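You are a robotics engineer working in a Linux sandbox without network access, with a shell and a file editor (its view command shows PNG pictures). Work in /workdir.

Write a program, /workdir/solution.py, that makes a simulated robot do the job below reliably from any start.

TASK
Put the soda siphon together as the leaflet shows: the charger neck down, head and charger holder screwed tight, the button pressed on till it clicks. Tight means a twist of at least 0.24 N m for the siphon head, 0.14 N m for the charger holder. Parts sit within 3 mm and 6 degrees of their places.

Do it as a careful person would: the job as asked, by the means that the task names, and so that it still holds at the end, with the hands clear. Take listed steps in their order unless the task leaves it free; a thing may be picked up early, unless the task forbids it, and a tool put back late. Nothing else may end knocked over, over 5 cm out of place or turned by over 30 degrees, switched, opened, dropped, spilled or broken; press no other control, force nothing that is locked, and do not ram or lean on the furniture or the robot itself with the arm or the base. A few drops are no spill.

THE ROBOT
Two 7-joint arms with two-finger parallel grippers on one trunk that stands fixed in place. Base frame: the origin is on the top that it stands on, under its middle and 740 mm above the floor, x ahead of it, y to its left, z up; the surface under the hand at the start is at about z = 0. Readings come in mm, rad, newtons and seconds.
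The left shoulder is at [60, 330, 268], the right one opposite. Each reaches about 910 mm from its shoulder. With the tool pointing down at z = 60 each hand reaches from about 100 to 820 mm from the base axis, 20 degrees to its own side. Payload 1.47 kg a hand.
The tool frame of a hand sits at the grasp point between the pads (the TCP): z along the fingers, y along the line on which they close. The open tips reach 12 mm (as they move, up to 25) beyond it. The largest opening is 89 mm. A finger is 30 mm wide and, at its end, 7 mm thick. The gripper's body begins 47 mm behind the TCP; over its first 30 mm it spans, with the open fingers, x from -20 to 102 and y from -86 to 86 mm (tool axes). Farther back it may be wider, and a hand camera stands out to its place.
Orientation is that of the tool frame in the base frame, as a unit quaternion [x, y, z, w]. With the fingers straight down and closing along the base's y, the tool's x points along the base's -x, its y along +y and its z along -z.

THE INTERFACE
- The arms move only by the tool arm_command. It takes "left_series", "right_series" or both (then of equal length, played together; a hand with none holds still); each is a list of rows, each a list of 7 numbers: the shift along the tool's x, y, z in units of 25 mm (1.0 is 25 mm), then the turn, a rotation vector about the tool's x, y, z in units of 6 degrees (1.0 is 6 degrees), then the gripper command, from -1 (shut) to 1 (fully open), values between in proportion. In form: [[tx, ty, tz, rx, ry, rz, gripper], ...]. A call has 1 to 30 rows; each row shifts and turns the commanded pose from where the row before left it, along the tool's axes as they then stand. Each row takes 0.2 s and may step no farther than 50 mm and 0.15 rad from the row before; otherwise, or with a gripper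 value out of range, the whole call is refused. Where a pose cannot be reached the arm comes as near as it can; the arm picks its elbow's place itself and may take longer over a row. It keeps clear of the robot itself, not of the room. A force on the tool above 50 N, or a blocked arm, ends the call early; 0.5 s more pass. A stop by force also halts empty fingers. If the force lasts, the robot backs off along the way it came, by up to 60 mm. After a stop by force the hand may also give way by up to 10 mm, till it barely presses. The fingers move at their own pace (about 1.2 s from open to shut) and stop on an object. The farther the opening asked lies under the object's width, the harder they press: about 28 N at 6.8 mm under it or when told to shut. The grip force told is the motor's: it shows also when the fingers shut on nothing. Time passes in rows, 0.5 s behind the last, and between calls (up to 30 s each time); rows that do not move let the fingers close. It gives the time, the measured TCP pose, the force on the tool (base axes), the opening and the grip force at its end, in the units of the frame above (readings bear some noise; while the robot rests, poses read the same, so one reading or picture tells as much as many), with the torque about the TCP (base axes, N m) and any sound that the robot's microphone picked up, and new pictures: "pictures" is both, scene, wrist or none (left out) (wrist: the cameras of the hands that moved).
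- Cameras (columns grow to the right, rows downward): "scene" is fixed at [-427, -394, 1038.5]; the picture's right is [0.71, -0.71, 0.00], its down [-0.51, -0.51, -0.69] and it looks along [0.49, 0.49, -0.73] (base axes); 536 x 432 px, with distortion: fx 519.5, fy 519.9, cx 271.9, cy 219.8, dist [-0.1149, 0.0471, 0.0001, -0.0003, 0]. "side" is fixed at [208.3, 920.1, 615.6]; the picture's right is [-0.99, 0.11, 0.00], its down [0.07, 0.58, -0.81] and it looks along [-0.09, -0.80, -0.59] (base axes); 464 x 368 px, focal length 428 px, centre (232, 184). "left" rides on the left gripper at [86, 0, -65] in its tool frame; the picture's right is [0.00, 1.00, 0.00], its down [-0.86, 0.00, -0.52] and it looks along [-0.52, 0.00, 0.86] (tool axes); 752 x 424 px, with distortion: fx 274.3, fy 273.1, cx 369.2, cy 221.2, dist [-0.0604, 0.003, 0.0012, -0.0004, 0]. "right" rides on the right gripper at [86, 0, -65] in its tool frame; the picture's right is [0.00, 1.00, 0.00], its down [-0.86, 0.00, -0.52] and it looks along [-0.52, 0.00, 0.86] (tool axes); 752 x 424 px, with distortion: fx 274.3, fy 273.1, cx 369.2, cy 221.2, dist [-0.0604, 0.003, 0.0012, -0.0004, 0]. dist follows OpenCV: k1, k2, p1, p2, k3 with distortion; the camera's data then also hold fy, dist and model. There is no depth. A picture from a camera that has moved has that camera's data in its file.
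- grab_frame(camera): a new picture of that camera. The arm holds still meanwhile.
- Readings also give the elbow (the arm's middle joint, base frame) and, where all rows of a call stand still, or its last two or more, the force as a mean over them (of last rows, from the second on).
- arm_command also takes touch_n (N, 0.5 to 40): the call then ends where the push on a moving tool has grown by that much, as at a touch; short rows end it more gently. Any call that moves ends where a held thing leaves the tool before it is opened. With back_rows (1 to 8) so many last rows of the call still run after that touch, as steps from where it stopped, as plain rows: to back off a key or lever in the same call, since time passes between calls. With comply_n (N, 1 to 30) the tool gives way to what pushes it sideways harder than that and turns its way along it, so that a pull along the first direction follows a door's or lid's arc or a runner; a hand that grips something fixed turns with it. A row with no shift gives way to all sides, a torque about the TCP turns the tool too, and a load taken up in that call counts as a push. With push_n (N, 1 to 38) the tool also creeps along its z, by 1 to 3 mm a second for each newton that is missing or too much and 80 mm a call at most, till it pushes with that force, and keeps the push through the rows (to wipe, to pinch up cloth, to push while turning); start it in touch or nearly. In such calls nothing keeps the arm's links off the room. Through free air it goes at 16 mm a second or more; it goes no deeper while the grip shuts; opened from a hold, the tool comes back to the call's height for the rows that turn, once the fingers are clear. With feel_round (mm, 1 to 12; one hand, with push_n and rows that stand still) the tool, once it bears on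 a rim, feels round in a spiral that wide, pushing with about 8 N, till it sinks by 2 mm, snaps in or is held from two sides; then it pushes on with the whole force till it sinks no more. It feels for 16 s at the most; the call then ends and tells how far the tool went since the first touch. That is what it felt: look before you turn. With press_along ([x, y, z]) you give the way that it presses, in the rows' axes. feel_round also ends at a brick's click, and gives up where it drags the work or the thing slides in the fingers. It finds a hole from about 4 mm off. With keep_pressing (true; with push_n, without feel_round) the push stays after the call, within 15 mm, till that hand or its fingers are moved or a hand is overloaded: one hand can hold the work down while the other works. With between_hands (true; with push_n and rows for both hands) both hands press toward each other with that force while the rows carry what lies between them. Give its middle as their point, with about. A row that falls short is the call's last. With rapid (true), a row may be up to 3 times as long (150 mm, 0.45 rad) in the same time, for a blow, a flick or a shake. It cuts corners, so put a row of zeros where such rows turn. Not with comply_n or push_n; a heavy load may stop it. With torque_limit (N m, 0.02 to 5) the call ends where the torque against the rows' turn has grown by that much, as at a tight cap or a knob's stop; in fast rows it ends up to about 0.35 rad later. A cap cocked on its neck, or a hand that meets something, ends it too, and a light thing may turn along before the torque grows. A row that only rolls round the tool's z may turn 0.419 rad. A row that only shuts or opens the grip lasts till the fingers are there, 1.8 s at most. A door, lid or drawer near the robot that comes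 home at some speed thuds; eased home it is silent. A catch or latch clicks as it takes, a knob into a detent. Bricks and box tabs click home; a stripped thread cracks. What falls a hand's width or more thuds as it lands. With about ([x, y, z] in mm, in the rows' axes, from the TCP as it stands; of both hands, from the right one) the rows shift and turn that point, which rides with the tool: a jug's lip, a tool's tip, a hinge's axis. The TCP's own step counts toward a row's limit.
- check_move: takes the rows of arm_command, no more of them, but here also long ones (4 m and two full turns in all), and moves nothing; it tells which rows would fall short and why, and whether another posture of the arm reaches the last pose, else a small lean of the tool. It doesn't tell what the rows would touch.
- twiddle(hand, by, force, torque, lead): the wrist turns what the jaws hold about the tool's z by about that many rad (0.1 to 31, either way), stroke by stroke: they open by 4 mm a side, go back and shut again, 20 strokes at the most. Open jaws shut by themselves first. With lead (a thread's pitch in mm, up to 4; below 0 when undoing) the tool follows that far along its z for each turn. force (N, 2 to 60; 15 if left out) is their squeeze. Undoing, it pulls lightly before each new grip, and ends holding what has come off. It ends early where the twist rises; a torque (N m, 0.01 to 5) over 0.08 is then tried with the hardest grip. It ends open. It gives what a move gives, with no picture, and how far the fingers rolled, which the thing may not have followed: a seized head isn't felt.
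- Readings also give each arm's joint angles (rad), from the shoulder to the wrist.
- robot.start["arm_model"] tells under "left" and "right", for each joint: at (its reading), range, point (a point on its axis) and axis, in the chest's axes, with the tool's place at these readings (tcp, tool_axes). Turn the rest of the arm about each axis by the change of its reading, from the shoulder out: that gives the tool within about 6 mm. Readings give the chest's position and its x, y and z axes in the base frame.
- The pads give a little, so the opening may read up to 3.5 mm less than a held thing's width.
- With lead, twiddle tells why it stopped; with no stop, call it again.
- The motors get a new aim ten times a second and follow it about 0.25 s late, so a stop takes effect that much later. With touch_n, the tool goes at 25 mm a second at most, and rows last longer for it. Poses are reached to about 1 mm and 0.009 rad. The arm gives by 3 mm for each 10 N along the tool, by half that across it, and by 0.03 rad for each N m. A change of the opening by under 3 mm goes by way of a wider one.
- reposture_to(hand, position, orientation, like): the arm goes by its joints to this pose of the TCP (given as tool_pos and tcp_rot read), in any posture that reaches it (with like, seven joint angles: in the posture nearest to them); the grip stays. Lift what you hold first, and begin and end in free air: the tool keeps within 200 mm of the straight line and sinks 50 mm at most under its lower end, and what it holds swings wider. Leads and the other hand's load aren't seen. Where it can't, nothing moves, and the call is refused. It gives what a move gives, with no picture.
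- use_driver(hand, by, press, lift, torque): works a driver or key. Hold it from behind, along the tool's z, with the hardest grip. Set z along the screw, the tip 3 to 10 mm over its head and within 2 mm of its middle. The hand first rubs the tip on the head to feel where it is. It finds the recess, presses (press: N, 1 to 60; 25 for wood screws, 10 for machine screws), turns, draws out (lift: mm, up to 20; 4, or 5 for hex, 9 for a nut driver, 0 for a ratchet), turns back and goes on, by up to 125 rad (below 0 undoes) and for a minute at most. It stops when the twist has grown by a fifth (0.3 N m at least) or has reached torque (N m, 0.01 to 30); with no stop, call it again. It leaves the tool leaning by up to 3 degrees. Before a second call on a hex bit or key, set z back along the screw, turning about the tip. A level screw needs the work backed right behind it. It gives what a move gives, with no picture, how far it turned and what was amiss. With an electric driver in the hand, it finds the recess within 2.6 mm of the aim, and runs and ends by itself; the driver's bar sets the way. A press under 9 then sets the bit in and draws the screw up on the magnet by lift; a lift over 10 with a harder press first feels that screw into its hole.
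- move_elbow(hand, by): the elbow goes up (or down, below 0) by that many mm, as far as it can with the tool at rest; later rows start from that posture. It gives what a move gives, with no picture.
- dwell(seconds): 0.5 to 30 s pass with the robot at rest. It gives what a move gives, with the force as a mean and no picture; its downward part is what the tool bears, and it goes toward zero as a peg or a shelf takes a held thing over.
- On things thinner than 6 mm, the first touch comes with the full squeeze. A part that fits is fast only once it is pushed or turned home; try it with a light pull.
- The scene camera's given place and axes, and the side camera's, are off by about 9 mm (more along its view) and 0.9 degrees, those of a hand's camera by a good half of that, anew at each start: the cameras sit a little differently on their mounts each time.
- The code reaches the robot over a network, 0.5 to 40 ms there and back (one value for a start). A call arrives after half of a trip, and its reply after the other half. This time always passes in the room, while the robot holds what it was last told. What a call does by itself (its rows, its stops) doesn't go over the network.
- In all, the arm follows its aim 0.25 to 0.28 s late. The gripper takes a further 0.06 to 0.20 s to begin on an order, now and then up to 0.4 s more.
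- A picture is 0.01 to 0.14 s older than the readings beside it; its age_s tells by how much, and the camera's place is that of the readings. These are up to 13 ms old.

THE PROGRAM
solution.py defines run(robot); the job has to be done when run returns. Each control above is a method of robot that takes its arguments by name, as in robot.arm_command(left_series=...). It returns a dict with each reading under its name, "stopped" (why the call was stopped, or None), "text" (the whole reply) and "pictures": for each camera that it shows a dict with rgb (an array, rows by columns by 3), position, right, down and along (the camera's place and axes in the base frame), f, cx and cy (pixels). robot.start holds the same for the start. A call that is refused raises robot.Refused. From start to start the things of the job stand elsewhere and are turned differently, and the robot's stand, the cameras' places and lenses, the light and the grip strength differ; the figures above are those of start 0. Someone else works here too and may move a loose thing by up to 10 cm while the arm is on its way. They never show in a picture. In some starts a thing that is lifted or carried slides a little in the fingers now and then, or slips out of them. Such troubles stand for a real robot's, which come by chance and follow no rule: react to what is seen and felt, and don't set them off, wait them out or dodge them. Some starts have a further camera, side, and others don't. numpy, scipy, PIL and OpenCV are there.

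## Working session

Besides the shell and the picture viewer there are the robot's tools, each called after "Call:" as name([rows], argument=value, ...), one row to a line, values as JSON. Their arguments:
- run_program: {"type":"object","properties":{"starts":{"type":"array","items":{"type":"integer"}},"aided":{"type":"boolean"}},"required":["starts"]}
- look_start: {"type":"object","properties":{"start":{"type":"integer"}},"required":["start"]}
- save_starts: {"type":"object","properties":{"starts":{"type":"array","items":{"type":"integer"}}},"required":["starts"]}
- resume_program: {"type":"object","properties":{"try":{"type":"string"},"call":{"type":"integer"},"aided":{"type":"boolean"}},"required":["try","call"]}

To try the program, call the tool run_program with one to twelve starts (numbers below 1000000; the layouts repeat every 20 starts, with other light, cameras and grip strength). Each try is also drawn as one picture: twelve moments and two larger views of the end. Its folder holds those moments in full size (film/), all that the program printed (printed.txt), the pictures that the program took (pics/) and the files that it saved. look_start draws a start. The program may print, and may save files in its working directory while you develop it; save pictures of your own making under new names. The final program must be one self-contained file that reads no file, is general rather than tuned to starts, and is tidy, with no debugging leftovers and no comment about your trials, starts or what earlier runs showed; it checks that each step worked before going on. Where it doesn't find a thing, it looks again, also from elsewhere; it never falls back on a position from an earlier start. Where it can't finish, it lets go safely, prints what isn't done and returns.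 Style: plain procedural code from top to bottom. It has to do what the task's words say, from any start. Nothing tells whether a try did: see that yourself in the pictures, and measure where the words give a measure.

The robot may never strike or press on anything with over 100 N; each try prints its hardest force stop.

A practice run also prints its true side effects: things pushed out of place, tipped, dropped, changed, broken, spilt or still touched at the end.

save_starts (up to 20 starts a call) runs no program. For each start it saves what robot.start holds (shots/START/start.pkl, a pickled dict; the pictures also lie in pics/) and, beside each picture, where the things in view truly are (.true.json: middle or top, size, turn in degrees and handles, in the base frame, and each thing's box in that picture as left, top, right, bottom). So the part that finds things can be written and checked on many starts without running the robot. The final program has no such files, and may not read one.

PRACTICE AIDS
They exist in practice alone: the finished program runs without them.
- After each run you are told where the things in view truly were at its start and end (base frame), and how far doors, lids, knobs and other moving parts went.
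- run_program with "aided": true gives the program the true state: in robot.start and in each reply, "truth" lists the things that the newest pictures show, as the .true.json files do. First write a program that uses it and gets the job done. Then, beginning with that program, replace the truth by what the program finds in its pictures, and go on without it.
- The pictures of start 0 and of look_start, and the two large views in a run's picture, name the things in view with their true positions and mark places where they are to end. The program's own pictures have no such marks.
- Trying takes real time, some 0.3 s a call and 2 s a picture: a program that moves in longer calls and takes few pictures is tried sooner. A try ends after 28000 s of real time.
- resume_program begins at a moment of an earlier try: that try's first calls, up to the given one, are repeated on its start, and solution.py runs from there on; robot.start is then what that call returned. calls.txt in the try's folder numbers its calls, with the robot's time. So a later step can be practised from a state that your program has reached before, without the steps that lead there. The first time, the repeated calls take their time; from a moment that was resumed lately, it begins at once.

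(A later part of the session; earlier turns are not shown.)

```bash
cd /workdir; cat dev/p2_camera.py dev/p3_table.py dev/p4_shapes.py
```

```text
# ---------------------------------------------------------------- cameras

def make_view(name, picture):
    """A picture with its camera's data. The true place of a camera is its told one times its mount."""
    told = (np.array(picture['position'], float),
            Rotation.from_matrix(np.array([picture['right'], picture['down'], picture['along']]).T).as_matrix())
    lens = np.array([[picture['f'], 0, picture['cx']], [0, picture.get('fy', picture['f']), picture['cy']], [0, 0, 1]])
    view = {'name': name, 'rgb': np.asarray(picture['rgb'], np.uint8), 'told': told, 'lens': lens,
            'dist': np.array(picture.get('dist', np.zeros(5)), float), 'size': np.shape(picture['rgb'])[:2],
            'joints': {hand: joints_of(hand) for hand in HANDS}, 'openings': {hand: opening_of(hand) for hand in HANDS}}
    if name in HANDS:
        view['tool'], view['held'] = tool_of(name), state['load'][name]
        state.setdefault(name + ' view', view)
    return view


def planned_view(hand, joints, tool):
    """What the hand's camera would be from another posture."""
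    known = state[hand + ' view']
    view = {key: known[key] for key in ('name', 'lens', 'dist', 'size')}
    view.update(tool=tool, told=compose(tool, compose(invert(known['tool']), known['told'])),
                joints={hand: joints, other_hand(hand): joints_of(other_hand(hand))},
                openings={hand: opening_of(hand) for hand in HANDS})
    return view


def take_view(name):
    reply = state['robot'].grab_frame(camera=name)
    view = make_view(name, reply['pictures'][name])
    keep_view(view, reply)  #DEV
    return view


def camera_of(view):
    mount = state['mount'].get(view['name'])
    return view['told'] if mount is None else compose(view['told'], mount)


def project(view, points):
    """Pixels of points, and which of them lie in the picture."""
    place, rot = camera_of(view)
    local = (points - place) @ rot
    depth = np.maximum(local[..., 2], 1e-3)
    x, y = np.clip(local[..., 0] / depth, -3, 3), np.clip(local[..., 1] / depth, -3, 3)
    k1, k2, p1, p2, k3 = view['dist']
    r2 = x * x + y * y
    swell = 1 + r2 * (k1 + r2 * (k2 + r2 * k3))
    lens = view['lens']
    u = lens[0, 0] * (x * swell + 2 * p1 * x * y + p2 * (r2 + 2 * x * x)) + lens[0, 2]
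    v = lens[1, 1] * (y * swell + p1 * (r2 + 2 * y * y) + 2 * p2 * x * y) + lens[1, 2]
    rows, columns = view['size']
    inside = (local[..., 2] > 5) & (r2 < 3.5) & (u > 1) & (u < columns - 2) & (v > 1) & (v < rows - 2)
    return np.stack([u, v], -1), inside


def lens_rays(view, pixels):
    """Directions of pixels in the camera's own axes."""
    flat = cv2.undistortPointsIter(np.array(pixels, float).reshape(-1, 1, 2), view['lens'], view['dist'], None, None,
                                   (cv2.TERM_CRITERIA_COUNT, 20, 0)).reshape(-1, 2)
    return unit(np.column_stack([flat, np.ones(len(flat))]))


def on_level(view, pixels, height):
    """Where the pixels' rays meet a level plane."""
    place, rot = camera_of(view)
    rays = lens_rays(view, pixels) @ rot.T
    return place + rays * ((height - place[2]) / np.minimum(rays[:, 2], -1e-3))[:, None]


def sample(image, pixels):
    """Values of an image between its pixels."""
    flat = pixels.reshape(-1, 2).astype(np.float32)
    grid = np.pad(flat, ((0, -len(flat) % 1024), (0, 0))).reshape(-1, 1024, 2)
    values = cv2.remap(image, grid, None, cv2.INTER_LINEAR, borderMode=cv2.BORDER_REPLICATE)
    return values.reshape(-1, *image.shape[2:])[:len(flat)].reshape(*pixels.shape[:-1], *image.shape[2:])


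def robot_depth(view, rays, fingers=True):
    """How far rays from a camera go till they meet the robot, with or without the fingers of the camera's own hand."""
    if 'balls' not in view:
        view['balls'] = [FIXED_BALLS]
        for hand in HANDS:
            centres, radii = robot_balls(hand, view['joints'][hand][None], hand_balls(view['openings'][hand]))
            view['balls'].append(np.column_stack([centres[0], radii])[:16 if hand == view['name'] else None])
    balls = np.vstack(view['balls'])
    if fingers and view['name'] in HANDS:
        own = hand_balls(view['openings'][view['name']])[8:]
        own = own[own[:, 2] > -65] + [0, 0, 0, 2.0 if view['name'] in state['mount'] else 6.0]
        balls = np.vstack([balls, np.column_stack([view['tool'][0] + own[:, :3] @ view['tool'][1].T, own[:, 3]])])
    offsets = (balls[:, :3] - camera_of(view)[0]).astype(np.float32)
    grazing = np.sqrt(np.maximum((offsets ** 2).sum(1) - balls[:, 3] ** 2, 1)).astype(np.float32)
    along = rays.astype(np.float32) @ offsets.T
    return np.where(along > grazing, along, np.float32(1e4)).min(-1)


def depth_map(view, solids=()):
    """How far each pixel sees before the robot, or one of these solids, is in the way."""
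    rows, columns = view['size']
    place, rot = camera_of(view)
    grid = np.mgrid[1:rows:4, 1:columns:4][::-1].transpose(1, 2, 0)
    rays = lens_rays(view, grid.reshape(-1, 2)) @ rot.T
    depth = np.min([robot_depth(view, rays)] + [cast_on(solid, place, rays)[0] for solid in solids], 0)
    return cv2.resize(depth.reshape(grid.shape[:2]).astype(np.float32), (columns, rows), interpolation=cv2.INTER_NEAREST)


# ---------------------------------------------------------------- finding how the hand cameras really sit

def features_of(view):
    if 'features' not in view:
        grey = cv2.cvtColor(view['rgb'], cv2.COLOR_RGB2GRAY)
        finder = cv2.SIFT_create(1500, contrastThreshold=0.02, enable_precise_upscale=True)
        spots, marks = finder.detectAndCompute(grey, (depth_map(view) > 2000).astype(np.uint8))
        if len(spots) < 2:
            view['features'] = np.zeros((0, 3)), None
        else:
            view['features'] = lens_rays(view, [spot.pt for spot in spots]), np.sqrt(marks / marks.sum(1, keepdims=True))
    return view['features']


def matched_rays(views):
    """Pairs of rays to the same spot: for each, the indices of both views and both rays."""
    pairs = []
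    for i, first in enumerate(views):
        for j, second in enumerate(views[:i]):
            (rays_a, marks_a), (rays_b, marks_b) = features_of(first), features_of(second)
            if marks_a is None or marks_b is None or np.linalg.norm(first['told'][0] - second['told'][0]) < 40:
                continue
            unlike = np.sqrt(np.maximum(2 - 2 * marks_a @ marks_b.T, 0))
            best, ranked = unlike.argmin(1), np.partition(unlike, 1, axis=1)
            good = (ranked[:, 0] < 0.8 * ranked[:, 1]) & (unlike.argmin(0)[best] == np.arange(len(best)))
            pairs += [[i, j, *rays_a[k], *rays_b[best[k]]] for k in np.flatnonzero(good)]
    return np.array(pairs).reshape(-1, 8)


def meet_rays(views, pairs):
    """Where paired rays come nearest, by how many pixels they miss, and whether they cross well."""
    cameras = [camera_of(view) for view in views]
    places, rots = np.array([c[0] for c in cameras]), np.array([c[1] for c in cameras])
    i, j = pairs[:, 0].astype(int), pairs[:, 1].astype(int)
    a, b = np.einsum('nij,nj->ni', rots[i], pairs[:, 2:5]), np.einsum('nij,nj->ni', rots[j], pairs[:, 5:8])
    base, normal = places[j] - places[i], np.cross(a, b)
    sine = np.linalg.norm(normal, axis=1) + 1e-9
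    far_a = (np.cross(base, b) * normal).sum(1) / sine ** 2
    far_b = (np.cross(base, a) * normal).sum(1) / sine ** 2
    miss = 274 * (base * normal).sum(1) / sine / np.hypot(far_a, far_b)
    sound = (np.minimum(far_a, far_b) > 60) & (np.maximum(far_a, far_b) < 2000) & (sine > 0.06)
    return (places[i] + a * far_a[:, None] + places[j] + b * far_b[:, None]) / 2, miss, sound


def calibrate(views):
    """Fit both hand cameras' mounts so that rays to the same spots meet. Returns those spots."""
    pairs = matched_rays(views)
    doubt = np.tile([6.0] * 3 + [0.012] * 3, 2)

    def misses(values, chosen):
        for hand, six in zip(HANDS, (values * doubt).reshape(2, 6)):
            state['mount'][hand] = six[:3], turn_by(six[3:])
        return np.concatenate([meet_rays(views, chosen)[1], 0.3 * values])

    values = np.zeros(12)
    for gate, scale in ((20, 4.0), (6, 1.0), (2, 0.4), (1.2, 0.3)):
        misses(values, pairs)
        _, miss, sound = meet_rays(views, pairs)
        chosen = pairs[sound & (np.abs(miss) < gate)]
        fit = least_squares(misses, values, args=(chosen,), loss='cauchy', f_scale=scale)
        values = fit.x
    misses(values, chosen)
    spread = 0.35 * np.sqrt(np.diag(np.linalg.inv(fit.jac.T @ fit.jac))) * doubt
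    state['mount doubt'] = dict(zip(HANDS, spread.reshape(2, 6)[:, :3].max(1)))
    log('calibration', len(pairs), len(chosen), 'median miss', np.median(np.abs(fit.fun)), values * doubt * np.tile([1] * 3 + [57.3] * 3, 2), spread * np.tile([1] * 3 + [57.3] * 3, 2))  #DEV
    return meet_rays(views, chosen)[0]


# ---------------------------------------------------------------- the table and the wall behind it

def table_edgels(view):
    """Bits of edge where the table's yellow ends: their places on its level, outward directions and weights."""
    logs = cv2.GaussianBlur(np.log(view['rgb'].astype(np.float32) + 12), (0, 0), 1.5)
    yellow = logs @ np.array([0.5, 0.5, -1.0], np.float32)
    slope = np.stack([cv2.Scharr(yellow, -1, 1, 0), cv2.Scharr(yellow, -1, 0, 1)], -1) / 32
    ridge = cv2.Canny(*[(slope[..., i] * 20000).astype(np.int16) for i in (0, 1)], 100, 200, L2gradient=True) > 0
    pixels = np.argwhere(ridge & (depth_map(view) > 3000))[:, ::-1].astype(float)
    strength = np.linalg.norm(sample(slope, pixels), axis=1)
    inward = unit(sample(cv2.GaussianBlur(slope, (0, 0), 1.5), pixels))
    inside = sample(logs, pixels + 4 * inward)
    red, yellow = inside[:, 0] - inside[:, 1], inside[:, 1] - inside[:, 2]
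    like = (inside.mean(1) > 4.2) & (red > -0.07) & (red < 0.22) & (yellow > 0.08) & (yellow < 0.55)
    places = on_level(view, pixels, 0.0)
    along = on_level(view, pixels + inward @ [[0, -1], [1, 0]], 0.0) - places
    weights = like * np.minimum(strength / 0.02, 1) * np.minimum(np.linalg.norm(along, axis=1), 5)
    keep = (weights > 0) & (np.linalg.norm(places, axis=1) < 1350)
    return np.column_stack([places[:, :2], np.arctan2(along[:, 1], along[:, 0]) + math.pi / 2, weights])[keep]


def find_table(views):
    """Fit the table's rectangle to its edges in the pictures; the wall runs along the far edge."""
    edgels = np.vstack([table_edgels(view) for view in views])
    spots = np.column_stack([edgels[:, :2], 100 * np.cos(edgels[:, 2]), 100 * np.sin(edgels[:, 2])])
    crowds = np.array([edgels[near, 3].sum() for near in cKDTree(spots).query_ball_point(spots, 30)])
    edgels[:, 3] /= np.maximum(crowds / 40, 1)
    state['edgels'] = edgels  #DEV
    bins = np.arange(-1400.0, 1401, 5)
    best = -np.inf
    for yaw in np.radians(np.arange(-65, 65.1, 0.5)):
        score, centre = 0.0, np.zeros(3)
        for angle, size in zip((yaw, yaw + math.pi / 2), TABLE_SIZE):
            agree = np.cos(edgels[:, 2] - angle)
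            out = edgels[:, :2] @ heading(angle)[:2] - np.sign(agree) * size / 2
            votes = np.histogram(out, bins, weights=edgels[:, 3] * np.exp((np.abs(agree) - 1) / 0.01))[0]
            votes = ndimage.gaussian_filter1d(votes, 2.0) - ndimage.gaussian_filter1d(votes, 12.0)
            for stands_on_it in (shoulder('left'), shoulder('right'), 480 * heading(yaw)):
                votes[np.abs(bins[1:] - stands_on_it @ heading(angle)) > size / 2 - 20] = -np.inf
            score, centre = score + votes.max(), centre + heading(angle) * (bins[votes.argmax()] + 2.5)
        if score > best:
            best, state['table'] = score, (centre, turn_by(UP * yaw))
    state['table score'] = best  #DEV


# ---------------------------------------------------------------- what the things look like

PAINTS = {'table': (185, 175, 135), 'red': (200, 60, 45), 'dark red': (95, 28, 18), 'yellow': (225, 185, 45),
          'gold': (150, 105, 25), 'teal': (35, 110, 95), 'dark teal': (8, 35, 32), 'black': (40, 40, 42),
          'wood': (180, 120, 65), 'white': (225, 225, 222), 'cream': (190, 185, 165), 'grey': (175, 175, 175),
          'hole': (85, 82, 75), 'bore': (50, 32, 8), 'chrome': (140, 138, 125)}
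PAINT_NAMES = list(PAINTS)


def turned(*outline, foot=(0, 0, 0), axis=UP):
    """A turned solid. Its outline lists radius, height and the paint up to the next corner."""
    corners = np.array([corner[:2] for corner in outline], float)
    for i in range(1, len(corners)):
        if abs(corners[i, 1] - corners[i - 1, 1]) < 0.02:
            corners[i, 1] += 0.03
    axes = Rotation.align_vectors([axis], [UP])[0].as_matrix()
    return {'pose': (np.array(foot, float), axes), 'corners': corners,
            'paints': np.array([PAINT_NAMES.index(corner[2]) for corner in outline[:-1]])}


def rod(start, end, radius, paint):
    way = np.subtract(end, start, dtype=float)
    length = np.linalg.norm(way)
    return turned((0, 0, paint), (radius, 0, paint), (radius, length, paint), (0, length), foot=start, axis=way / length)


def block(middle, size, paint, axes=np.eye(3)):
    return {'pose': (np.array(middle, float), axes), 'half': np.array(size) / 2, 'paint': PAINT_NAMES.index(paint)}


SHAPES = {
    'bottle': [turned((0, 0, 'black'), (29, 0, 'black'), (29.8, 2, 'black'), (29.8, 11.5, 'teal'), (29.7, 102, 'teal'),
                      (29.4, 104.5, 'teal'), (28, 111, 'teal'), (25, 115, 'teal'), (20, 122, 'teal'), (17, 126, 'teal'),
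                      (17.7, 136, 'teal'), (16.3, 140, 'teal'), (13.5, 140, 'dark teal'), (13.5, 20, 'dark teal'), (0, 20))],
    'level tube': [turned((6.2, 0, 'white'), (10.3, 0, 'cream'), (12, 2, 'cream'), (12, 32, 'cream'), (16.6, 32, 'cream'),
                          (16.6, 41, 'white'), (8.7, 41, 'hole'), (8.7, 6, 'hole'), (6.2, 5, 'hole'), (6.2, 0))],
    'riser tube': [turned((2.3, 0, 'grey'), (4.3, 0, 'grey'), (4.3, 120, 'grey'), (13, 120, 'grey'), (13, 123, 'white'),
                          (6, 123, 'white'), (6, 135, 'white'), (5.2, 136, 'white'), (2.3, 136, 'black'), (2.3, 0))],
    'gasket': [turned((6.5, 1.4, 'red'), (15.9, 0.8, 'red'), (15.9, 7.2, 'red'), (6.5, 6.6, 'dark red'), (6.5, 1.4))],
    'head': [turned((0, 22, 'black'), (18, 22, 'black'), (18, -0.5, 'black'), (25.3, -0.5, 'black'), (25.3, 38.5, 'black'),
                    (23.8, 44.6, 'black'), (22.5, 46, 'black'), (13.2, 46, 'chrome'), (13.2, 63, 'chrome'), (12.2, 70, 'chrome'),
                    (10.5, 70, 'hole'), (10.5, 58, 'hole'), (4, 46, 'black'), (0, 46)),
             rod((41, 0, 26), (41, 0, 45.3), 10, 'black'), block((30, 0, 35), (20, 14.8, 14), 'black'),
             rod((41, 0, 45.3), (41, 0, 53.5), 3.5, 'chrome'),
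             rod((49, 0, 33), (68, 0, 31), 3.6, 'chrome'), rod((67, 0, 32), (77.2, 0, 16), 3.6, 'chrome')],
    'button': [turned((0, 13, 'bore'), (3.7, 1, 'yellow'), (9.4, 1, 'yellow'), (9.4, 13.6, 'yellow'),
                      (8.8, 14.4, 'yellow'), (0, 14.4))],
    'charger': [turned((0, 0, 'gold'), (3.9, 0, 'gold'), (3.9, 6, 'gold'), (5.2, 9.5, 'gold'), (8.7, 15, 'gold'), (8.7, 55.5, 'gold'),
                       (7.6, 59.6, 'gold'), (4.4, 63.3, 'gold'), (0, 64.3))],
    'holder': [turned((0, 66, 'hole'), (13.5, 66, 'hole'), (13.5, 0, 'chrome'), (18, 0, 'chrome'), (18.2, 36.6, 'black'),
                      (18.2, 59.6, 'chrome'), (18, 65, 'chrome'), (16.1, 69.6, 'chrome'), (12.4, 72, 'chrome'), (0, 72))],
    'rack': [block((0, 0, 20), RACK_SIZE, 'wood'), rod((0, 0, 40), (0, 0, 75), 7.5, 'chrome')],
    'leaflet': [block((0, -20.5, 134), (420, 299, 2), 'white', turn_by([LEAFLET_SLOPE, 0, 0]))],
}
HEIGHT = {name: max(foot[2] + height for foot, height, _ in bulk) for name, bulk in BULK.items()} | {'leaflet': LEAFLET_SIZE[2]}
SPAN = {name: height / 2 + 15 for name, height in HEIGHT.items()} | {'bottle': 190, 'head': 85, 'rack': 120, 'leaflet': 270}


def solids_of(name, pose):
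    return [dict(solid, pose=compose(place, solid['pose'])) for piece, place in pieces_of(name, pose) for solid in SHAPES[piece]]


def points_on(solid):
    """Points all over a turned solid, about 1.2 mm apart."""
    corners = solid['corners']
    rings = np.vstack([np.linspace(a, b, 1 + int(np.linalg.norm(b - a) / 1.2), endpoint=False) for a, b in zip(corners, corners[1:])])
    points = [radius * heading(angle) + UP * height for radius, height in rings
              for angle in np.linspace(0, 2 * math.pi, 2 + int(5.2 * radius))[1:]]
    return solid['pose'][0] + points @ solid['pose'][1].T


def skin_of(name, pose):
    if name + ' skin' not in state:
        state[name + ' skin'] = np.vstack([points_on(solid) for solid in SHAPES[name] if 'corners' in solid])
    return pose[0] + state[name + ' skin'] @ pose[1].T


def hand_solids(view, but):
    """The fingers of a camera's own hand, and what they hold unless it is the thing named."""
    width = view['openings'][view['name']]
    pads = [block((0, side * (width / 2 + 6), tip_reach(width) - 28), (30, 12, 56), 'black') for side in (-1, 1)]
    held = solids_of(*view['held']) if view['held'] and view['held'][0] != but else []
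    return [dict(solid, pose=compose(view['tool'], solid['pose'])) for solid in pads + held]


def cast_on(solid, origin, rays):
    """How far rays go till they meet a solid, and the paint and the normal there."""
    place, rot = solid['pose']
    start, ways = (origin - place) @ rot, rays @ rot
    if 'half' in solid:
        ways = np.where(np.abs(ways) < 1e-9, 1e-9, ways)
        enter, leave = [(side * np.sign(ways) * solid['half'] - start) / ways for side in (-1, 1)]
        far = np.where((enter.max(1) < leave.min(1)) & (enter.max(1) > 0), enter.max(1), np.inf)
        return far, np.full(len(rays), solid['paint']), -np.sign(ways) * np.eye(3)[enter.argmax(1)] @ rot.T
    (radii, heights), (widening, rise) = solid['corners'][:-1].T, np.diff(solid['corners'], axis=0).T
    at_start, growth = radii + (start[2] - heights) * widening / rise, ways[:, 2:] * widening / rise
    a = (ways[:, :2] ** 2).sum(1, keepdims=True) - growth ** 2
    b = (ways[:, :2] @ start[:2])[:, None] - at_start * growth
    square = b * b - a * (start[:2] @ start[:2] - at_start ** 2)
    fars = (-b - np.sign(rise) * np.sqrt(np.maximum(square, 0))) / np.where(a == 0, 1e-12, a)
    share = (start[2] + fars * ways[:, 2:] - heights) / rise
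    fars[(square < 0) | (share < 0) | (share > 1) | (fars < 0)] = np.inf
    piece, far = fars.argmin(1), fars.min(1)
    outward = unit((start + np.minimum(far, 1e4)[:, None] * ways) * [1, 1, 0] + 1e-9)
    return far, solid['paints'][piece], unit(outward * rise[piece, None] - UP * widening[piece, None]) @ rot.T


def cast(solids, origin, rays):
    """What rays meet first: one of the solids, or the table."""
    hits = [(-origin[2] / np.minimum(rays[:, 2], -1e-3), np.zeros(len(rays), int), np.tile(UP, (len(rays), 1)))]
    hits += [cast_on(solid, origin, rays) for solid in solids]
    first = np.argmin([hit[0] for hit in hits], 0), np.arange(len(rays))
    return [np.array(values)[first] for values in zip(*hits)]


def edges_of(solid, origin, spacing):
    """Spots where a solid may show an edge to a camera, and the edge's direction at each."""
    place, rot = solid['pose']
    spots, directions, lines = [], [], []
    if 'half' in solid:
        for along, a, b in np.ndindex(3, 2, 2):
            lines.append([np.roll([end, 2 * a - 1, 2 * b - 1], along) * solid['half'] for end in (-1, 1)])
    else:
        eye, corners = (origin - place) @ rot, solid['corners']
        for radius, height in corners[corners[:, 0] > 0]:
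            count = max(int(2 * math.pi * radius / spacing), 10)
            angles = (np.arange(count) + 0.5) * 2 * math.pi / count + math.atan2(eye[1], eye[0])
            ring = np.column_stack([np.cos(angles), np.sin(angles), np.zeros(count)])
            spots.append(radius * ring + UP * height)
            directions.append(np.cross(UP, ring))
        for (r0, z0), (r1, z1) in zip(corners, corners[1:]):
            cosine = (r0 + (eye[2] - z0) * (r1 - r0) / (z1 - z0)) / (math.hypot(*eye[:2]) + 1e-9)
            for side in (-1, 1) if z1 > z0 and abs(cosine) < 1 else ():
                out = heading(math.atan2(eye[1], eye[0]) + side * math.acos(cosine))
                lines.append([r0 * out + UP * z0, r1 * out + UP * z1])
    for start, end in lines:
        count = round(np.linalg.norm(np.cross(end - start, unit(start - (origin - place) @ rot))) / spacing)
        spots.append(start + np.outer((np.arange(count) + 0.5) / max(count, 1), end - start))
        directions.append(np.tile(unit(end - start), (count, 1)))
    return np.vstack(spots) @ rot.T + place, np.vstack(directions) @ rot.T
```

```bash
cd /workdir; cat dev/p5_fit.py dev/p6_find.py
```

```text
# ---------------------------------------------------------------- fitting a thing's outline to pictures

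# from logarithms of red, green and blue to lightness, redness and yellowness
TINTS = np.array([[0.2, 0.2, 0.2], [1.0, -1.0, 0.0], [0.4, 0.4, -0.8]], np.float32)
DARK = 25.0
PAINT_TINTS = np.log(np.array(list(PAINTS.values())) + DARK) @ TINTS.T


def tints_of(view, blur):
    return cv2.transform(np.log(cv2.GaussianBlur(view['rgb'].astype(np.float32), (0, 0), blur) + DARK), TINTS)


def slopes_of(view, blur):
    """How the tints change along a picture's rows and columns, strong and weak edges made more alike; packed in bytes."""
    if blur not in view:
        rgb = cv2.GaussianBlur(view['rgb'].astype(np.float32), (0, 0), blur)
        level = cv2.GaussianBlur(rgb, (0, 0), 2.0 + blur) + DARK
        slopes = [cv2.transform(cv2.Scharr(rgb, -1, *way) / 32 / level, TINTS) for way in ((1, 0), (0, 1))]
        energy = cv2.GaussianBlur((slopes[0] ** 2 + slopes[1] ** 2).sum(-1), (0, 0), 1.5 + 1.5 * blur)
        scale = 80 / np.sqrt(2.5 * energy + (0.02 / (1 + blur)) ** 2)[..., None]
        view[blur] = [np.clip(128.5 + scale * slope, 0, 255).astype(np.uint8) for slope in slopes]
    return view[blur]


def middle_of(name, pose):
    return pose[0] + pose[1][:, 2] * HEIGHT[name] / 2


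def outline(view, name, pose):
    """The edges that a thing at a pose would show in a view, among the other things; None if hardly any."""
    origin, middle = camera_of(view)[0], middle_of(name, pose)
    pixel = np.linalg.norm(middle - origin) / view['lens'][0, 0]
    own = solids_of(name, pose)
    spacing = max(2.5 * pixel, HEIGHT[name] / 50, 0.02 * max(solid.get('half', [0])[0] for solid in own))
    spots, directions = map(np.vstack, zip(*[edges_of(solid, origin, spacing) for solid in own]))
    inside = project(view, spots)[1]
    if inside.sum() < 12:
        return None
    spots, directions = spots[inside], directions[inside]
    solids = own + (hand_solids(view, name) if view['name'] in HANDS else [])
    for other, other_pose in world.items():
        off_sight = np.linalg.norm(np.cross(middle_of(other, other_pose) - origin, unit(middle - origin)))
        if other != name and off_sight < SPAN[name] + SPAN[other]:
            solids += solids_of(other, other_pose)
    far = np.linalg.norm(spots - origin, axis=1)
    rays = (spots - origin) / far[:, None]
    across = np.cross(rays, directions)
    weights = np.linalg.norm(across, axis=1)
    across = unit(across + 1e-9)
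    both = unit(np.vstack([rays + side * across / view['lens'][0, 0] for side in (-1, 1)]))
    fars, paints, normals = [values.reshape(2, len(spots), *values.shape[1:]) for values in cast(solids, origin, both)]
    shown = (fars.max(0) > far - 1 - 2 * pixel) & (np.abs(fars.min(0) - far) * weights < 8 + 4 * pixel)
    shown &= (paints[0] != paints[1]) | (np.linalg.norm(normals[0] - normals[1], axis=1) > 0.8)
    shown &= robot_depth(view, rays, fingers=False) > far
    if shown.sum() < 8:
        return None
    spots, directions, across, paints = spots[shown], directions[shown], across[shown], paints[:, shown]
    pixels = project(view, spots)[0]
    normal = unit(project(view, spots + 0.1 * directions)[0] - pixels + 1e-9) @ [[0, 1], [-1, 0]]
    normal *= np.sign(((project(view, spots + across)[0] - pixels) * normal).sum(1, keepdims=True))
    change = PAINT_TINTS[paints[1]] - PAINT_TINTS[paints[0]]
    mirror = (paints == PAINT_NAMES.index('chrome')).any(0) & (paints != PAINT_NAMES.index('black')).all(0)
    sure = np.minimum(np.linalg.norm(change, axis=1) / 0.3, 1) * np.where(mirror, 0.2, 0.75)
    weights = weights[shown] * (0.3 + sure) * np.minimum(spacing / (2.5 * pixel), 1.5)
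    return {'view': view, 'spots': spots, 'pixels': pixels, 'normal': normal.astype(np.float32), 'weights': weights,
            'spacing': spacing / pixel,
            'change': (unit(change + 1e-9) * sure[:, None]).astype(np.float32), 'unsure': (1 - sure).astype(np.float32)}


def edge_match(edges, pixels, blur):
    """How well the picture shows each edge at these pixels: up to about 1."""
    by_column, by_row = [(sample(slope, pixels) - np.float32(128)) / 80 for slope in slopes_of(edges['view'], blur)]
    u, v = edges['normal'][:, :1], edges['normal'][:, 1:]
    across, along = u * by_column + v * by_row, u * by_row - v * by_column
    clean = np.sqrt(np.einsum('...i,...i', across, across)) - np.sqrt(np.einsum('...i,...i', along, along))
    return np.einsum('...i,...i', across, edges['change']) + edges['unsure'] * clean


def moved(name, pose, step):
    """A pose after a shift and a turn about the thing's middle."""
    middle, turn = middle_of(name, pose), turn_by(step[3:])
    return middle + step[:3] + turn @ (pose[0] - middle), turn @ pose[1]


def fit_pose(name, views, guess, doubts, blurs=(2.0, 0.7, 0.7)):
    """Fit a thing's outline to the views. Each row of doubts is a shift and turn by which the guess may be off.

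    Returns the pose, and how well the edges match there (0 to about 0.8)."""
    doubts = np.array(doubts, float)
    best, spread = np.zeros(len(doubts)), np.eye(len(doubts))
    for stage, blur in enumerate(blurs):
        pose, start = moved(name, guess, best @ doubts), best
        outlines = [edges for edges in (outline(view, name, pose) for view in views) if edges]
        if not outlines:
            return guess, 0.0
        for edges in outlines:
            shifts = doubts[:, None, :3] + np.cross(doubts[:, None, 3:], edges['spots'] - middle_of(name, pose))
            edges['drift'] = (project(edges['view'], edges['spots'] + 0.05 * shifts)[0] - edges['pixels']) / 0.05
        drift = np.hstack([edges['drift'].reshape(len(doubts), -1) for edges in outlines])
        if stage:
            spread = np.linalg.inv(np.eye(len(doubts)) + drift @ drift.T / drift.shape[1] / blurs[stage - 1] ** 2)
        for round_ in range(len(doubts) + 1):
            count = 100 * len(doubts) if stage == round_ == 0 else 25 * len(doubts)
            tries = np.vstack([best, state['dice'].multivariate_normal(best, spread, count)])
            scores = sum(edge_match(edges, edges['pixels'] + np.tensordot(tries - start, edges['drift'], 1), blur) @ edges['weights']
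                         for edges in outlines)
            order = np.argsort(0.5 * (tries ** 2).sum(1) - scores / 5)
            elite = tries[order[:3 * len(doubts)]]
            best, match = elite[0], scores[order[0]]
            spread = 0.1 * spread + 1.2 * (elite - best).T @ (elite - best) / len(elite)
    return moved(name, guess, best @ doubts), match / (5 + sum(edges['weights'].sum() for edges in outlines))


def level_doubts(shift, turn=0.0):
    """The doubts of a thing that stands on a level."""
    return [[shift, 0, 0, 0, 0, 0], [0, shift, 0, 0, 0, 0]] + ([[0, 0, 0, 0, 0, turn]] if turn else [])


# ---------------------------------------------------------------- finding the things on the table

# lightness, redness and yellowness that a paint shows against the table
SEEN_TINTS = {'teal': (-0.45, -0.58, -0.22), 'white': (0.09, -0.03, -0.11), 'grey': (-0.03, -0.04, -0.12),
              'red': (-0.3, 0.68, 0.33), 'black': (-0.66, -0.03, -0.1), 'yellow': (-0.13, 0.11, 0.58),
              'gold': (-0.38, 0.2, 0.55), 'wood': (-0.14, 0.18, 0.22)}

# height, radius and paint of the rings by which a standing thing shows
MARKS = {'rack': [(40, 0, 'wood')], 'bottle': [(40, 0, 'teal'), (100, 20, 'teal')], 'head': [(12, 0, 'black'), (40, 19, 'black')],
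         'gasket': [(7, 11, 'red')], 'charger': [(25, 0, 'gold'), (50, 0, 'gold')], 'button': [(12, 4, 'yellow')],
         'holder': [(25, 0, 'black'), (70, 8, 'grey')], 'level tube': [(40, 12, 'white')]}
CELL = 4.0
SHOWS = 0.36   # an outline that matches better than this is the thing's


def table_cells(step, margin):
    """A grid of spots on the table."""
    centre, axes = state['table']
    x, y = [np.arange(margin - size / 2, size / 2 - margin, step) for size in TABLE_SIZE]
    return np.stack([*np.meshgrid(x, y, indexing='ij'), np.zeros((len(x), len(y)))], -1) @ axes.T + centre


def prepare(view):
    """Give a view its tints against the table's, and the depths at which the robot or the leaflet hides things."""
    if 'tints' not in view:
        view['depth'] = depth_map(view, solids_of('leaflet', world['leaflet']) if 'leaflet' in world else ())
        tints = tints_of(view, 0.8)
        weights, pixels = sight_in(view, table_cells(12, 15))
        view['tints'] = tints - np.median(sample(tints, pixels[weights > 0]) if weights.any() else tints[0], 0)
    return view


def sight_in(view, points):
    """How well a prepared view shows each point, from 0 to 1, and at which pixel."""
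    pixels, inside = project(view, points)
    far = np.linalg.norm(points - camera_of(view)[0], axis=-1)
    return (inside & (far < sample(view['depth'], pixels)) & (far < 900)) * np.minimum((450 / far) ** 2, 1), pixels


def paint_maps(views, cells, marks):
    """For each height and paint: how much the views agree that this paint is at this height over each cell."""
    sums = {mark: 0.0 for mark in marks}
    seen = {height: 0.2 for height, _ in marks}
    for view in map(prepare, views):
        for height in seen:
            weights, pixels = sight_in(view, cells + UP * height)
            seen[height] = seen[height] + weights
            tints = sample(view['tints'], pixels)
            for paint in [paint for at, paint in marks if at == height]:
                wanted = np.array(SEEN_TINTS[paint], np.float32)
                off = (tints - wanted) / (np.array([0.17, 0.04, 0.02], np.float32) + np.abs(wanted) * [0.1, 0.3, 0.3])
                sums[height, paint] = sums[height, paint] + weights * np.exp(-0.5 * np.einsum('...i,...i', off, off))
    return {mark: (total / seen[mark[0]]).astype(np.float32) for mark, total in sums.items()}


def likely_spots(maps, cells, marks, free, count):
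    """The free cells where the marks show best."""
    likeness = 1.0
    for height, radius, paint in marks:
        ring = np.exp(-(np.hypot(*np.mgrid[-7:8, -7:8]) - radius / CELL) ** 2).astype(np.float32)
        likeness = likeness * (cv2.filter2D(maps[height, paint], -1, ring / ring.sum()).clip(0) + 0.02) ** (1 / len(marks))
    likeness = (likeness - cv2.GaussianBlur(likeness, (0, 0), 40 / CELL)) * free
    peaks = (likeness == ndimage.maximum_filter(likeness, 9)) & (likeness > 0.04)
    return cells[peaks][np.argsort(-likeness[peaks])[:count]]


def nearest_views(views, point, count):
    seeing = [view for view in views if sight_in(prepare(view), point[None])[0][0] > 0]
    return sorted(seeing, key=lambda view: np.linalg.norm(camera_of(view)[0] - point))[:count]


def crowding(edges):
    """How many edges of an outline fall on the same line in the picture as each one."""
    pixels, normal, spacing = edges['pixels'].astype(np.float32), edges['normal'], np.float32(edges['spacing'])
    across, along = [way @ pixels.T - (way * pixels).sum(1, keepdims=True) for way in (normal, normal[:, ::-1] * np.float32([1, -1]))]
    close = np.exp(-(across / 1.8) ** 2 - (along / spacing) ** 2) * (normal @ normal.T) ** 2
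    return np.maximum(close @ edges['weights'] / (math.sqrt(math.pi) * min(spacing / 2.5, 1.5)), 1)


def evidence_for(name, views, pose, blur=1.0):
    """How much the views speak for a thing at a pose: each edge that shows adds to it, each one that is missing takes from it."""
    outlines = [edges for edges in (outline(view, name, pose) for view in views) if edges]
    return sum((edge_match(edges, edges['pixels'], blur) - 0.2) @ (edges['weights'] / crowding(edges)) for edges in outlines)


def has_spout(name):
    return name == 'head' or (name == 'bottle' and 'head' in stack)


def fit_standing(name, views, foot, doubt):
    """Fit an upright thing near a spot; for the head, find which way the spout points too."""
    views = nearest_views(views, foot + UP * HEIGHT[name] * 0.6, 5)
    pose, match = fit_pose(name, views, standing(*foot), level_doubts(doubt))
    if has_spout(name) and match > 0.2:
        pose = max((standing(*pose[0], yaw) for yaw in np.arange(48) * math.pi / 24), key=lambda p: evidence_for(name, views[:3], p, 1.4))
        pose, match = fit_pose(name, views, pose, level_doubts(1.5, 0.15))
    return pose, match


def find_leaflet(views, spots):
    """The leaflet is the sloping sheet on which most of the spots lie that were matched between pictures."""
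    spots = spots[on_table(spots, -20) & (spots[:, 2] > 12) & (spots[:, 2] < LEAFLET_SIZE[2])]
    best, most = None, 25
    for yaw in np.radians(np.arange(0, 360, 1.0)):
        local = spots @ turn_by(UP * yaw)
        feet = local[:, 1] - local[:, 2] / math.tan(LEAFLET_SLOPE)
        counts, bins = np.histogram(feet, np.arange(-1500, 1500, 4))
        near = np.abs(feet - bins[np.convolve(counts, [1, 1], 'same').argmax()]) < 6
        if near.sum() > most:
            middle = np.percentile(local[near, 0], [2, 98]).mean(), np.median(feet[near]) + LEAFLET_SIZE[1] / 2, 0
            best, most = standing(*turn_by(UP * yaw) @ middle, yaw), near.sum()
    if best is None:
        return None
    doubts = [[*(15 * best[1][:, 0]), 0, 0, 0], [*(2 * best[1][:, 1]), 0, 0, 0], [0, 0, 0, 0, 0, 0.01]]
    pose, match = fit_pose('leaflet', views, best, doubts)
    log('leaflet', most, pose[0] - best[0], match)  #DEV
    return pose if match > 0.25 else best


def find_rack(views, cells, wood):
    """The rack is the largest patch of wood colour."""
    patches, count = ndimage.label(cv2.GaussianBlur(wood, (0, 0), 2.0) > max(0.4 * wood.max(), 0.1))
    if not count:
        return None
    spots = cells[patches == 1 + np.bincount(patches.ravel())[1:].argmax()]
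    lengthwise = np.linalg.svd(spots - spots.mean(0), full_matrices=False)[2][0]
    guess = standing(*spots.mean(0), math.atan2(lengthwise[1], lengthwise[0]))
    doubts = [[*(12 * lengthwise), 0, 0, 0], [*(5 * np.cross(UP, lengthwise)), 0, 0, 0], [0, 0, 0, 0, 0, 0.05]]
    pose, match = fit_pose('rack', nearest_views(views, guess[0] + UP * 40, 5), guess, doubts)
    log('rack', len(spots), pose[0] - guess[0], match)  #DEV
    return pose if match > 0.25 else None


def find_standing(names, views):
    """Look for things that stand on the table or in the rack, and note those that show."""
    cells = table_cells(CELL, 5)
    maps = paint_maps(views, cells, {(height, paint) for name in names for height, _, paint in MARKS.get(name, ())})
    if 'rack' in names and (pose := find_rack(views, cells, maps[40, 'wood'])):
        world['rack'] = pose
    for name in [name for name in (*list(MARKS)[1:], 'riser tube') if name in names]:
        if name in MARKS:
            feet = likely_spots(maps, cells, MARKS[name], room_distance(cells + UP * 20) > 2, 8)
        else:
            feet = [world['rack'][0] + UP * 6] if 'rack' in world else []
        best = SHOWS
        for foot in feet:
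            pose, match = fit_standing(name, views, foot, 4.0)
            state.setdefault('cands', []).append((name, 0, match, pose, foot))  #DEV
            if match > best:
                best, found = match, pose
            if best > 0.5:
                break
        if best > SHOWS:
            world[name] = found
            log_found(name, best)  #DEV


# ---------------------------------------------------------------- finding a part that has fallen or been moved

# the paint that a part shows when it lies, its height then, its length, and how far its middle is from the part's foot
STREAK = {'bottle': ('teal', 35, 100, 62), 'level tube': ('white', 18, 24, 22), 'riser tube': ('grey', 9, 120, 66),
          'gasket': ('red', 16, 0, 4), 'head': ('black', 28, 30, 24), 'button': ('yellow', 10, 0, 7.5),
          'charger': ('gold', 10, 45, 35), 'holder': ('black', 22, 12, 48)}

# the tilts, and the turns about their own axes, in which the parts come to rest when they fall
ON_ITS_SIDE, UPSIDE_DOWN = (math.pi / 2, 0.0), (math.pi, 0.0)
RESTS = {'bottle': [ON_ITS_SIDE], 'level tube': [(1.42, 0.0), UPSIDE_DOWN], 'riser tube': [(1.5, 0.0)], 'gasket': [ON_ITS_SIDE],
         'head': [(math.pi / 2, 1.29), (math.pi / 2, -1.29)], 'button': [ON_ITS_SIDE, UPSIDE_DOWN],
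         'charger': [ON_ITS_SIDE], 'holder': [ON_ITS_SIDE, UPSIDE_DOWN]}


def resting(name, spot, tilt, spin, yaw):
    """The pose of a part that rests on the table over a spot, its top tilted toward yaw."""
    rot = turn_by(UP * yaw) @ turn_by([0.0, tilt, 0.0]) @ turn_by(UP * spin)
    pose = spot - STREAK[name][3] * rot[:, 2], rot
    return shifted(pose, -UP * skin_of(name, pose)[:, 2].min())


def doubts_of(name, pose, shift):
    """The doubts of a part that rests on the table."""
    turns = abs(pose[1][2, 2]) < 0.98 or has_spout(name)
    return level_doubts(shift, min(2 * shift / min(HEIGHT[name], 70), 0.3) * turns)


def likely_streaks(name, views, cells, free, count):
    """The spots and directions in which a streak of a part's paint shows best."""
    paint, height, length, _ = STREAK[name]
    shows = paint_maps(views, cells, [(height, paint)])[height, paint] * free
    grid, yaws = np.mgrid[-17:18, -17:18].transpose(1, 2, 0) * CELL, np.arange(36) * math.pi / 36
    likeness = []
    for yaw in yaws:
        along, across = np.abs(grid @ turn_by(UP * yaw)[:2, :2]).transpose(2, 0, 1)
        core, halo = [np.exp(-(np.maximum(along - length / 2, 0) ** 2 + across ** 2) / wide ** 2) for wide in (4.0, 25.0)]
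        likeness.append(cv2.filter2D(shows, -1, core / core.sum() - halo / halo.sum()))
    best = np.max(likeness, 0)
    peaks = (best == ndimage.maximum_filter(best, 11)) & (best > 0.03)
    order = np.argsort(-best[peaks])[:count]
    return list(zip(cells[peaks][order], yaws[np.argmax(likeness, 0)][peaks][order] + yaw_of(state['table'][1])))


def fit_fallen(name, views, spot, yaw):
    """Fit a part near a spot in each way in which it may have come to rest. Returns the best poses with their matches."""
    views = nearest_views(views, spot + UP * STREAK[name][1], 4)
    fits = []
    for rest in RESTS[name]:
        count = 1 if rest == UPSIDE_DOWN else 2 if STREAK[name][2] > 40 else 12
        seeds = [resting(name, spot, *rest, yaw + 2 * math.pi * k / count) for k in range(count)]
        rough = [fit_pose(name, views[:3], seed, doubts_of(name, seed, 6.0), (2.0,))[0] for seed in seeds]
        rough.sort(key=lambda pose: -evidence_for(name, views, pose, 1.4))
        fits += [fit_pose(name, views, pose, doubts_of(name, pose, 2.5)) for pose in rough[:3]]
    return fits


def fit_leaning(name, views, spot):
    """Fit a part near a spot that leans on something, at whatever angle."""
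    views, dice = nearest_views(views, spot + UP * STREAK[name][1], 4), state['dice']
    doubts = np.diag([6.0] * 3 + [min(20 / HEIGHT[name], 0.3)] * 3)
    poses = [resting(name, spot, math.acos(dice.uniform(-1, 1)), *dice.uniform(0, 2 * math.pi, 2)) for _ in range(300)]
    for count, scale, blurs in ((25, 1.0, (3.0,)), (8, 0.7, (2.0, 1.4)), (3, 0.4, (1.4, 0.7, 0.7))):
        poses.sort(key=lambda pose: -evidence_for(name, views[:3], pose, blurs[0]))
        fits = [fit_pose(name, views, pose, scale * doubts, blurs) for pose in poses[:count]]
        poses = [pose for pose, _ in fits]
    return [fit for fit in fits if skin_of(name, fit[0])[:, 2].min() > -3]


def find_part(name, views, near, reach, least=SHOWS):
    """Look for a part within reach of a spot, standing or fallen, and note it if it shows."""
    cells = table_cells(CELL, 5)
    free = (room_distance(cells + UP * 20) > 2) & (np.linalg.norm((cells - near)[..., :2], axis=-1) < reach)
    if name in MARKS:
        maps = paint_maps(views, cells, {(height, paint) for height, _, paint in MARKS[name]})
        feet = likely_spots(maps, cells, MARKS[name], free, 5)
    else:
        world['rack'] = find_rack(views, cells, paint_maps(views, cells, [(40, 'wood')])[40, 'wood']) or world['rack']
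        feet = [world['rack'][0] + UP * 6]
    fits = [fit_standing(name, views, foot, 4.0) for foot in feet]
    streaks = [] if name == 'bottle' and stack else likely_streaks(name, views, cells, free, 4)
    for spot, yaw in streaks:
        fits += fit_fallen(name, views, spot, yaw)
    for spot, _ in streaks[:2] if len(views) > 1 else ():
        if all(match < SHOWS + 0.04 for _, match in fits):
            fits += fit_leaning(name, views, spot)
    state['fits'] = fits  #DEV
    fits = [fit for fit in fits if fit[1] > least]
    if fits:
        world[name], match = max(fits, key=lambda fit: evidence_for(name, nearest_views(views, middle_of(name, fit[0]), 4), fit[0]))
        log_found(name, match)  #DEV
```

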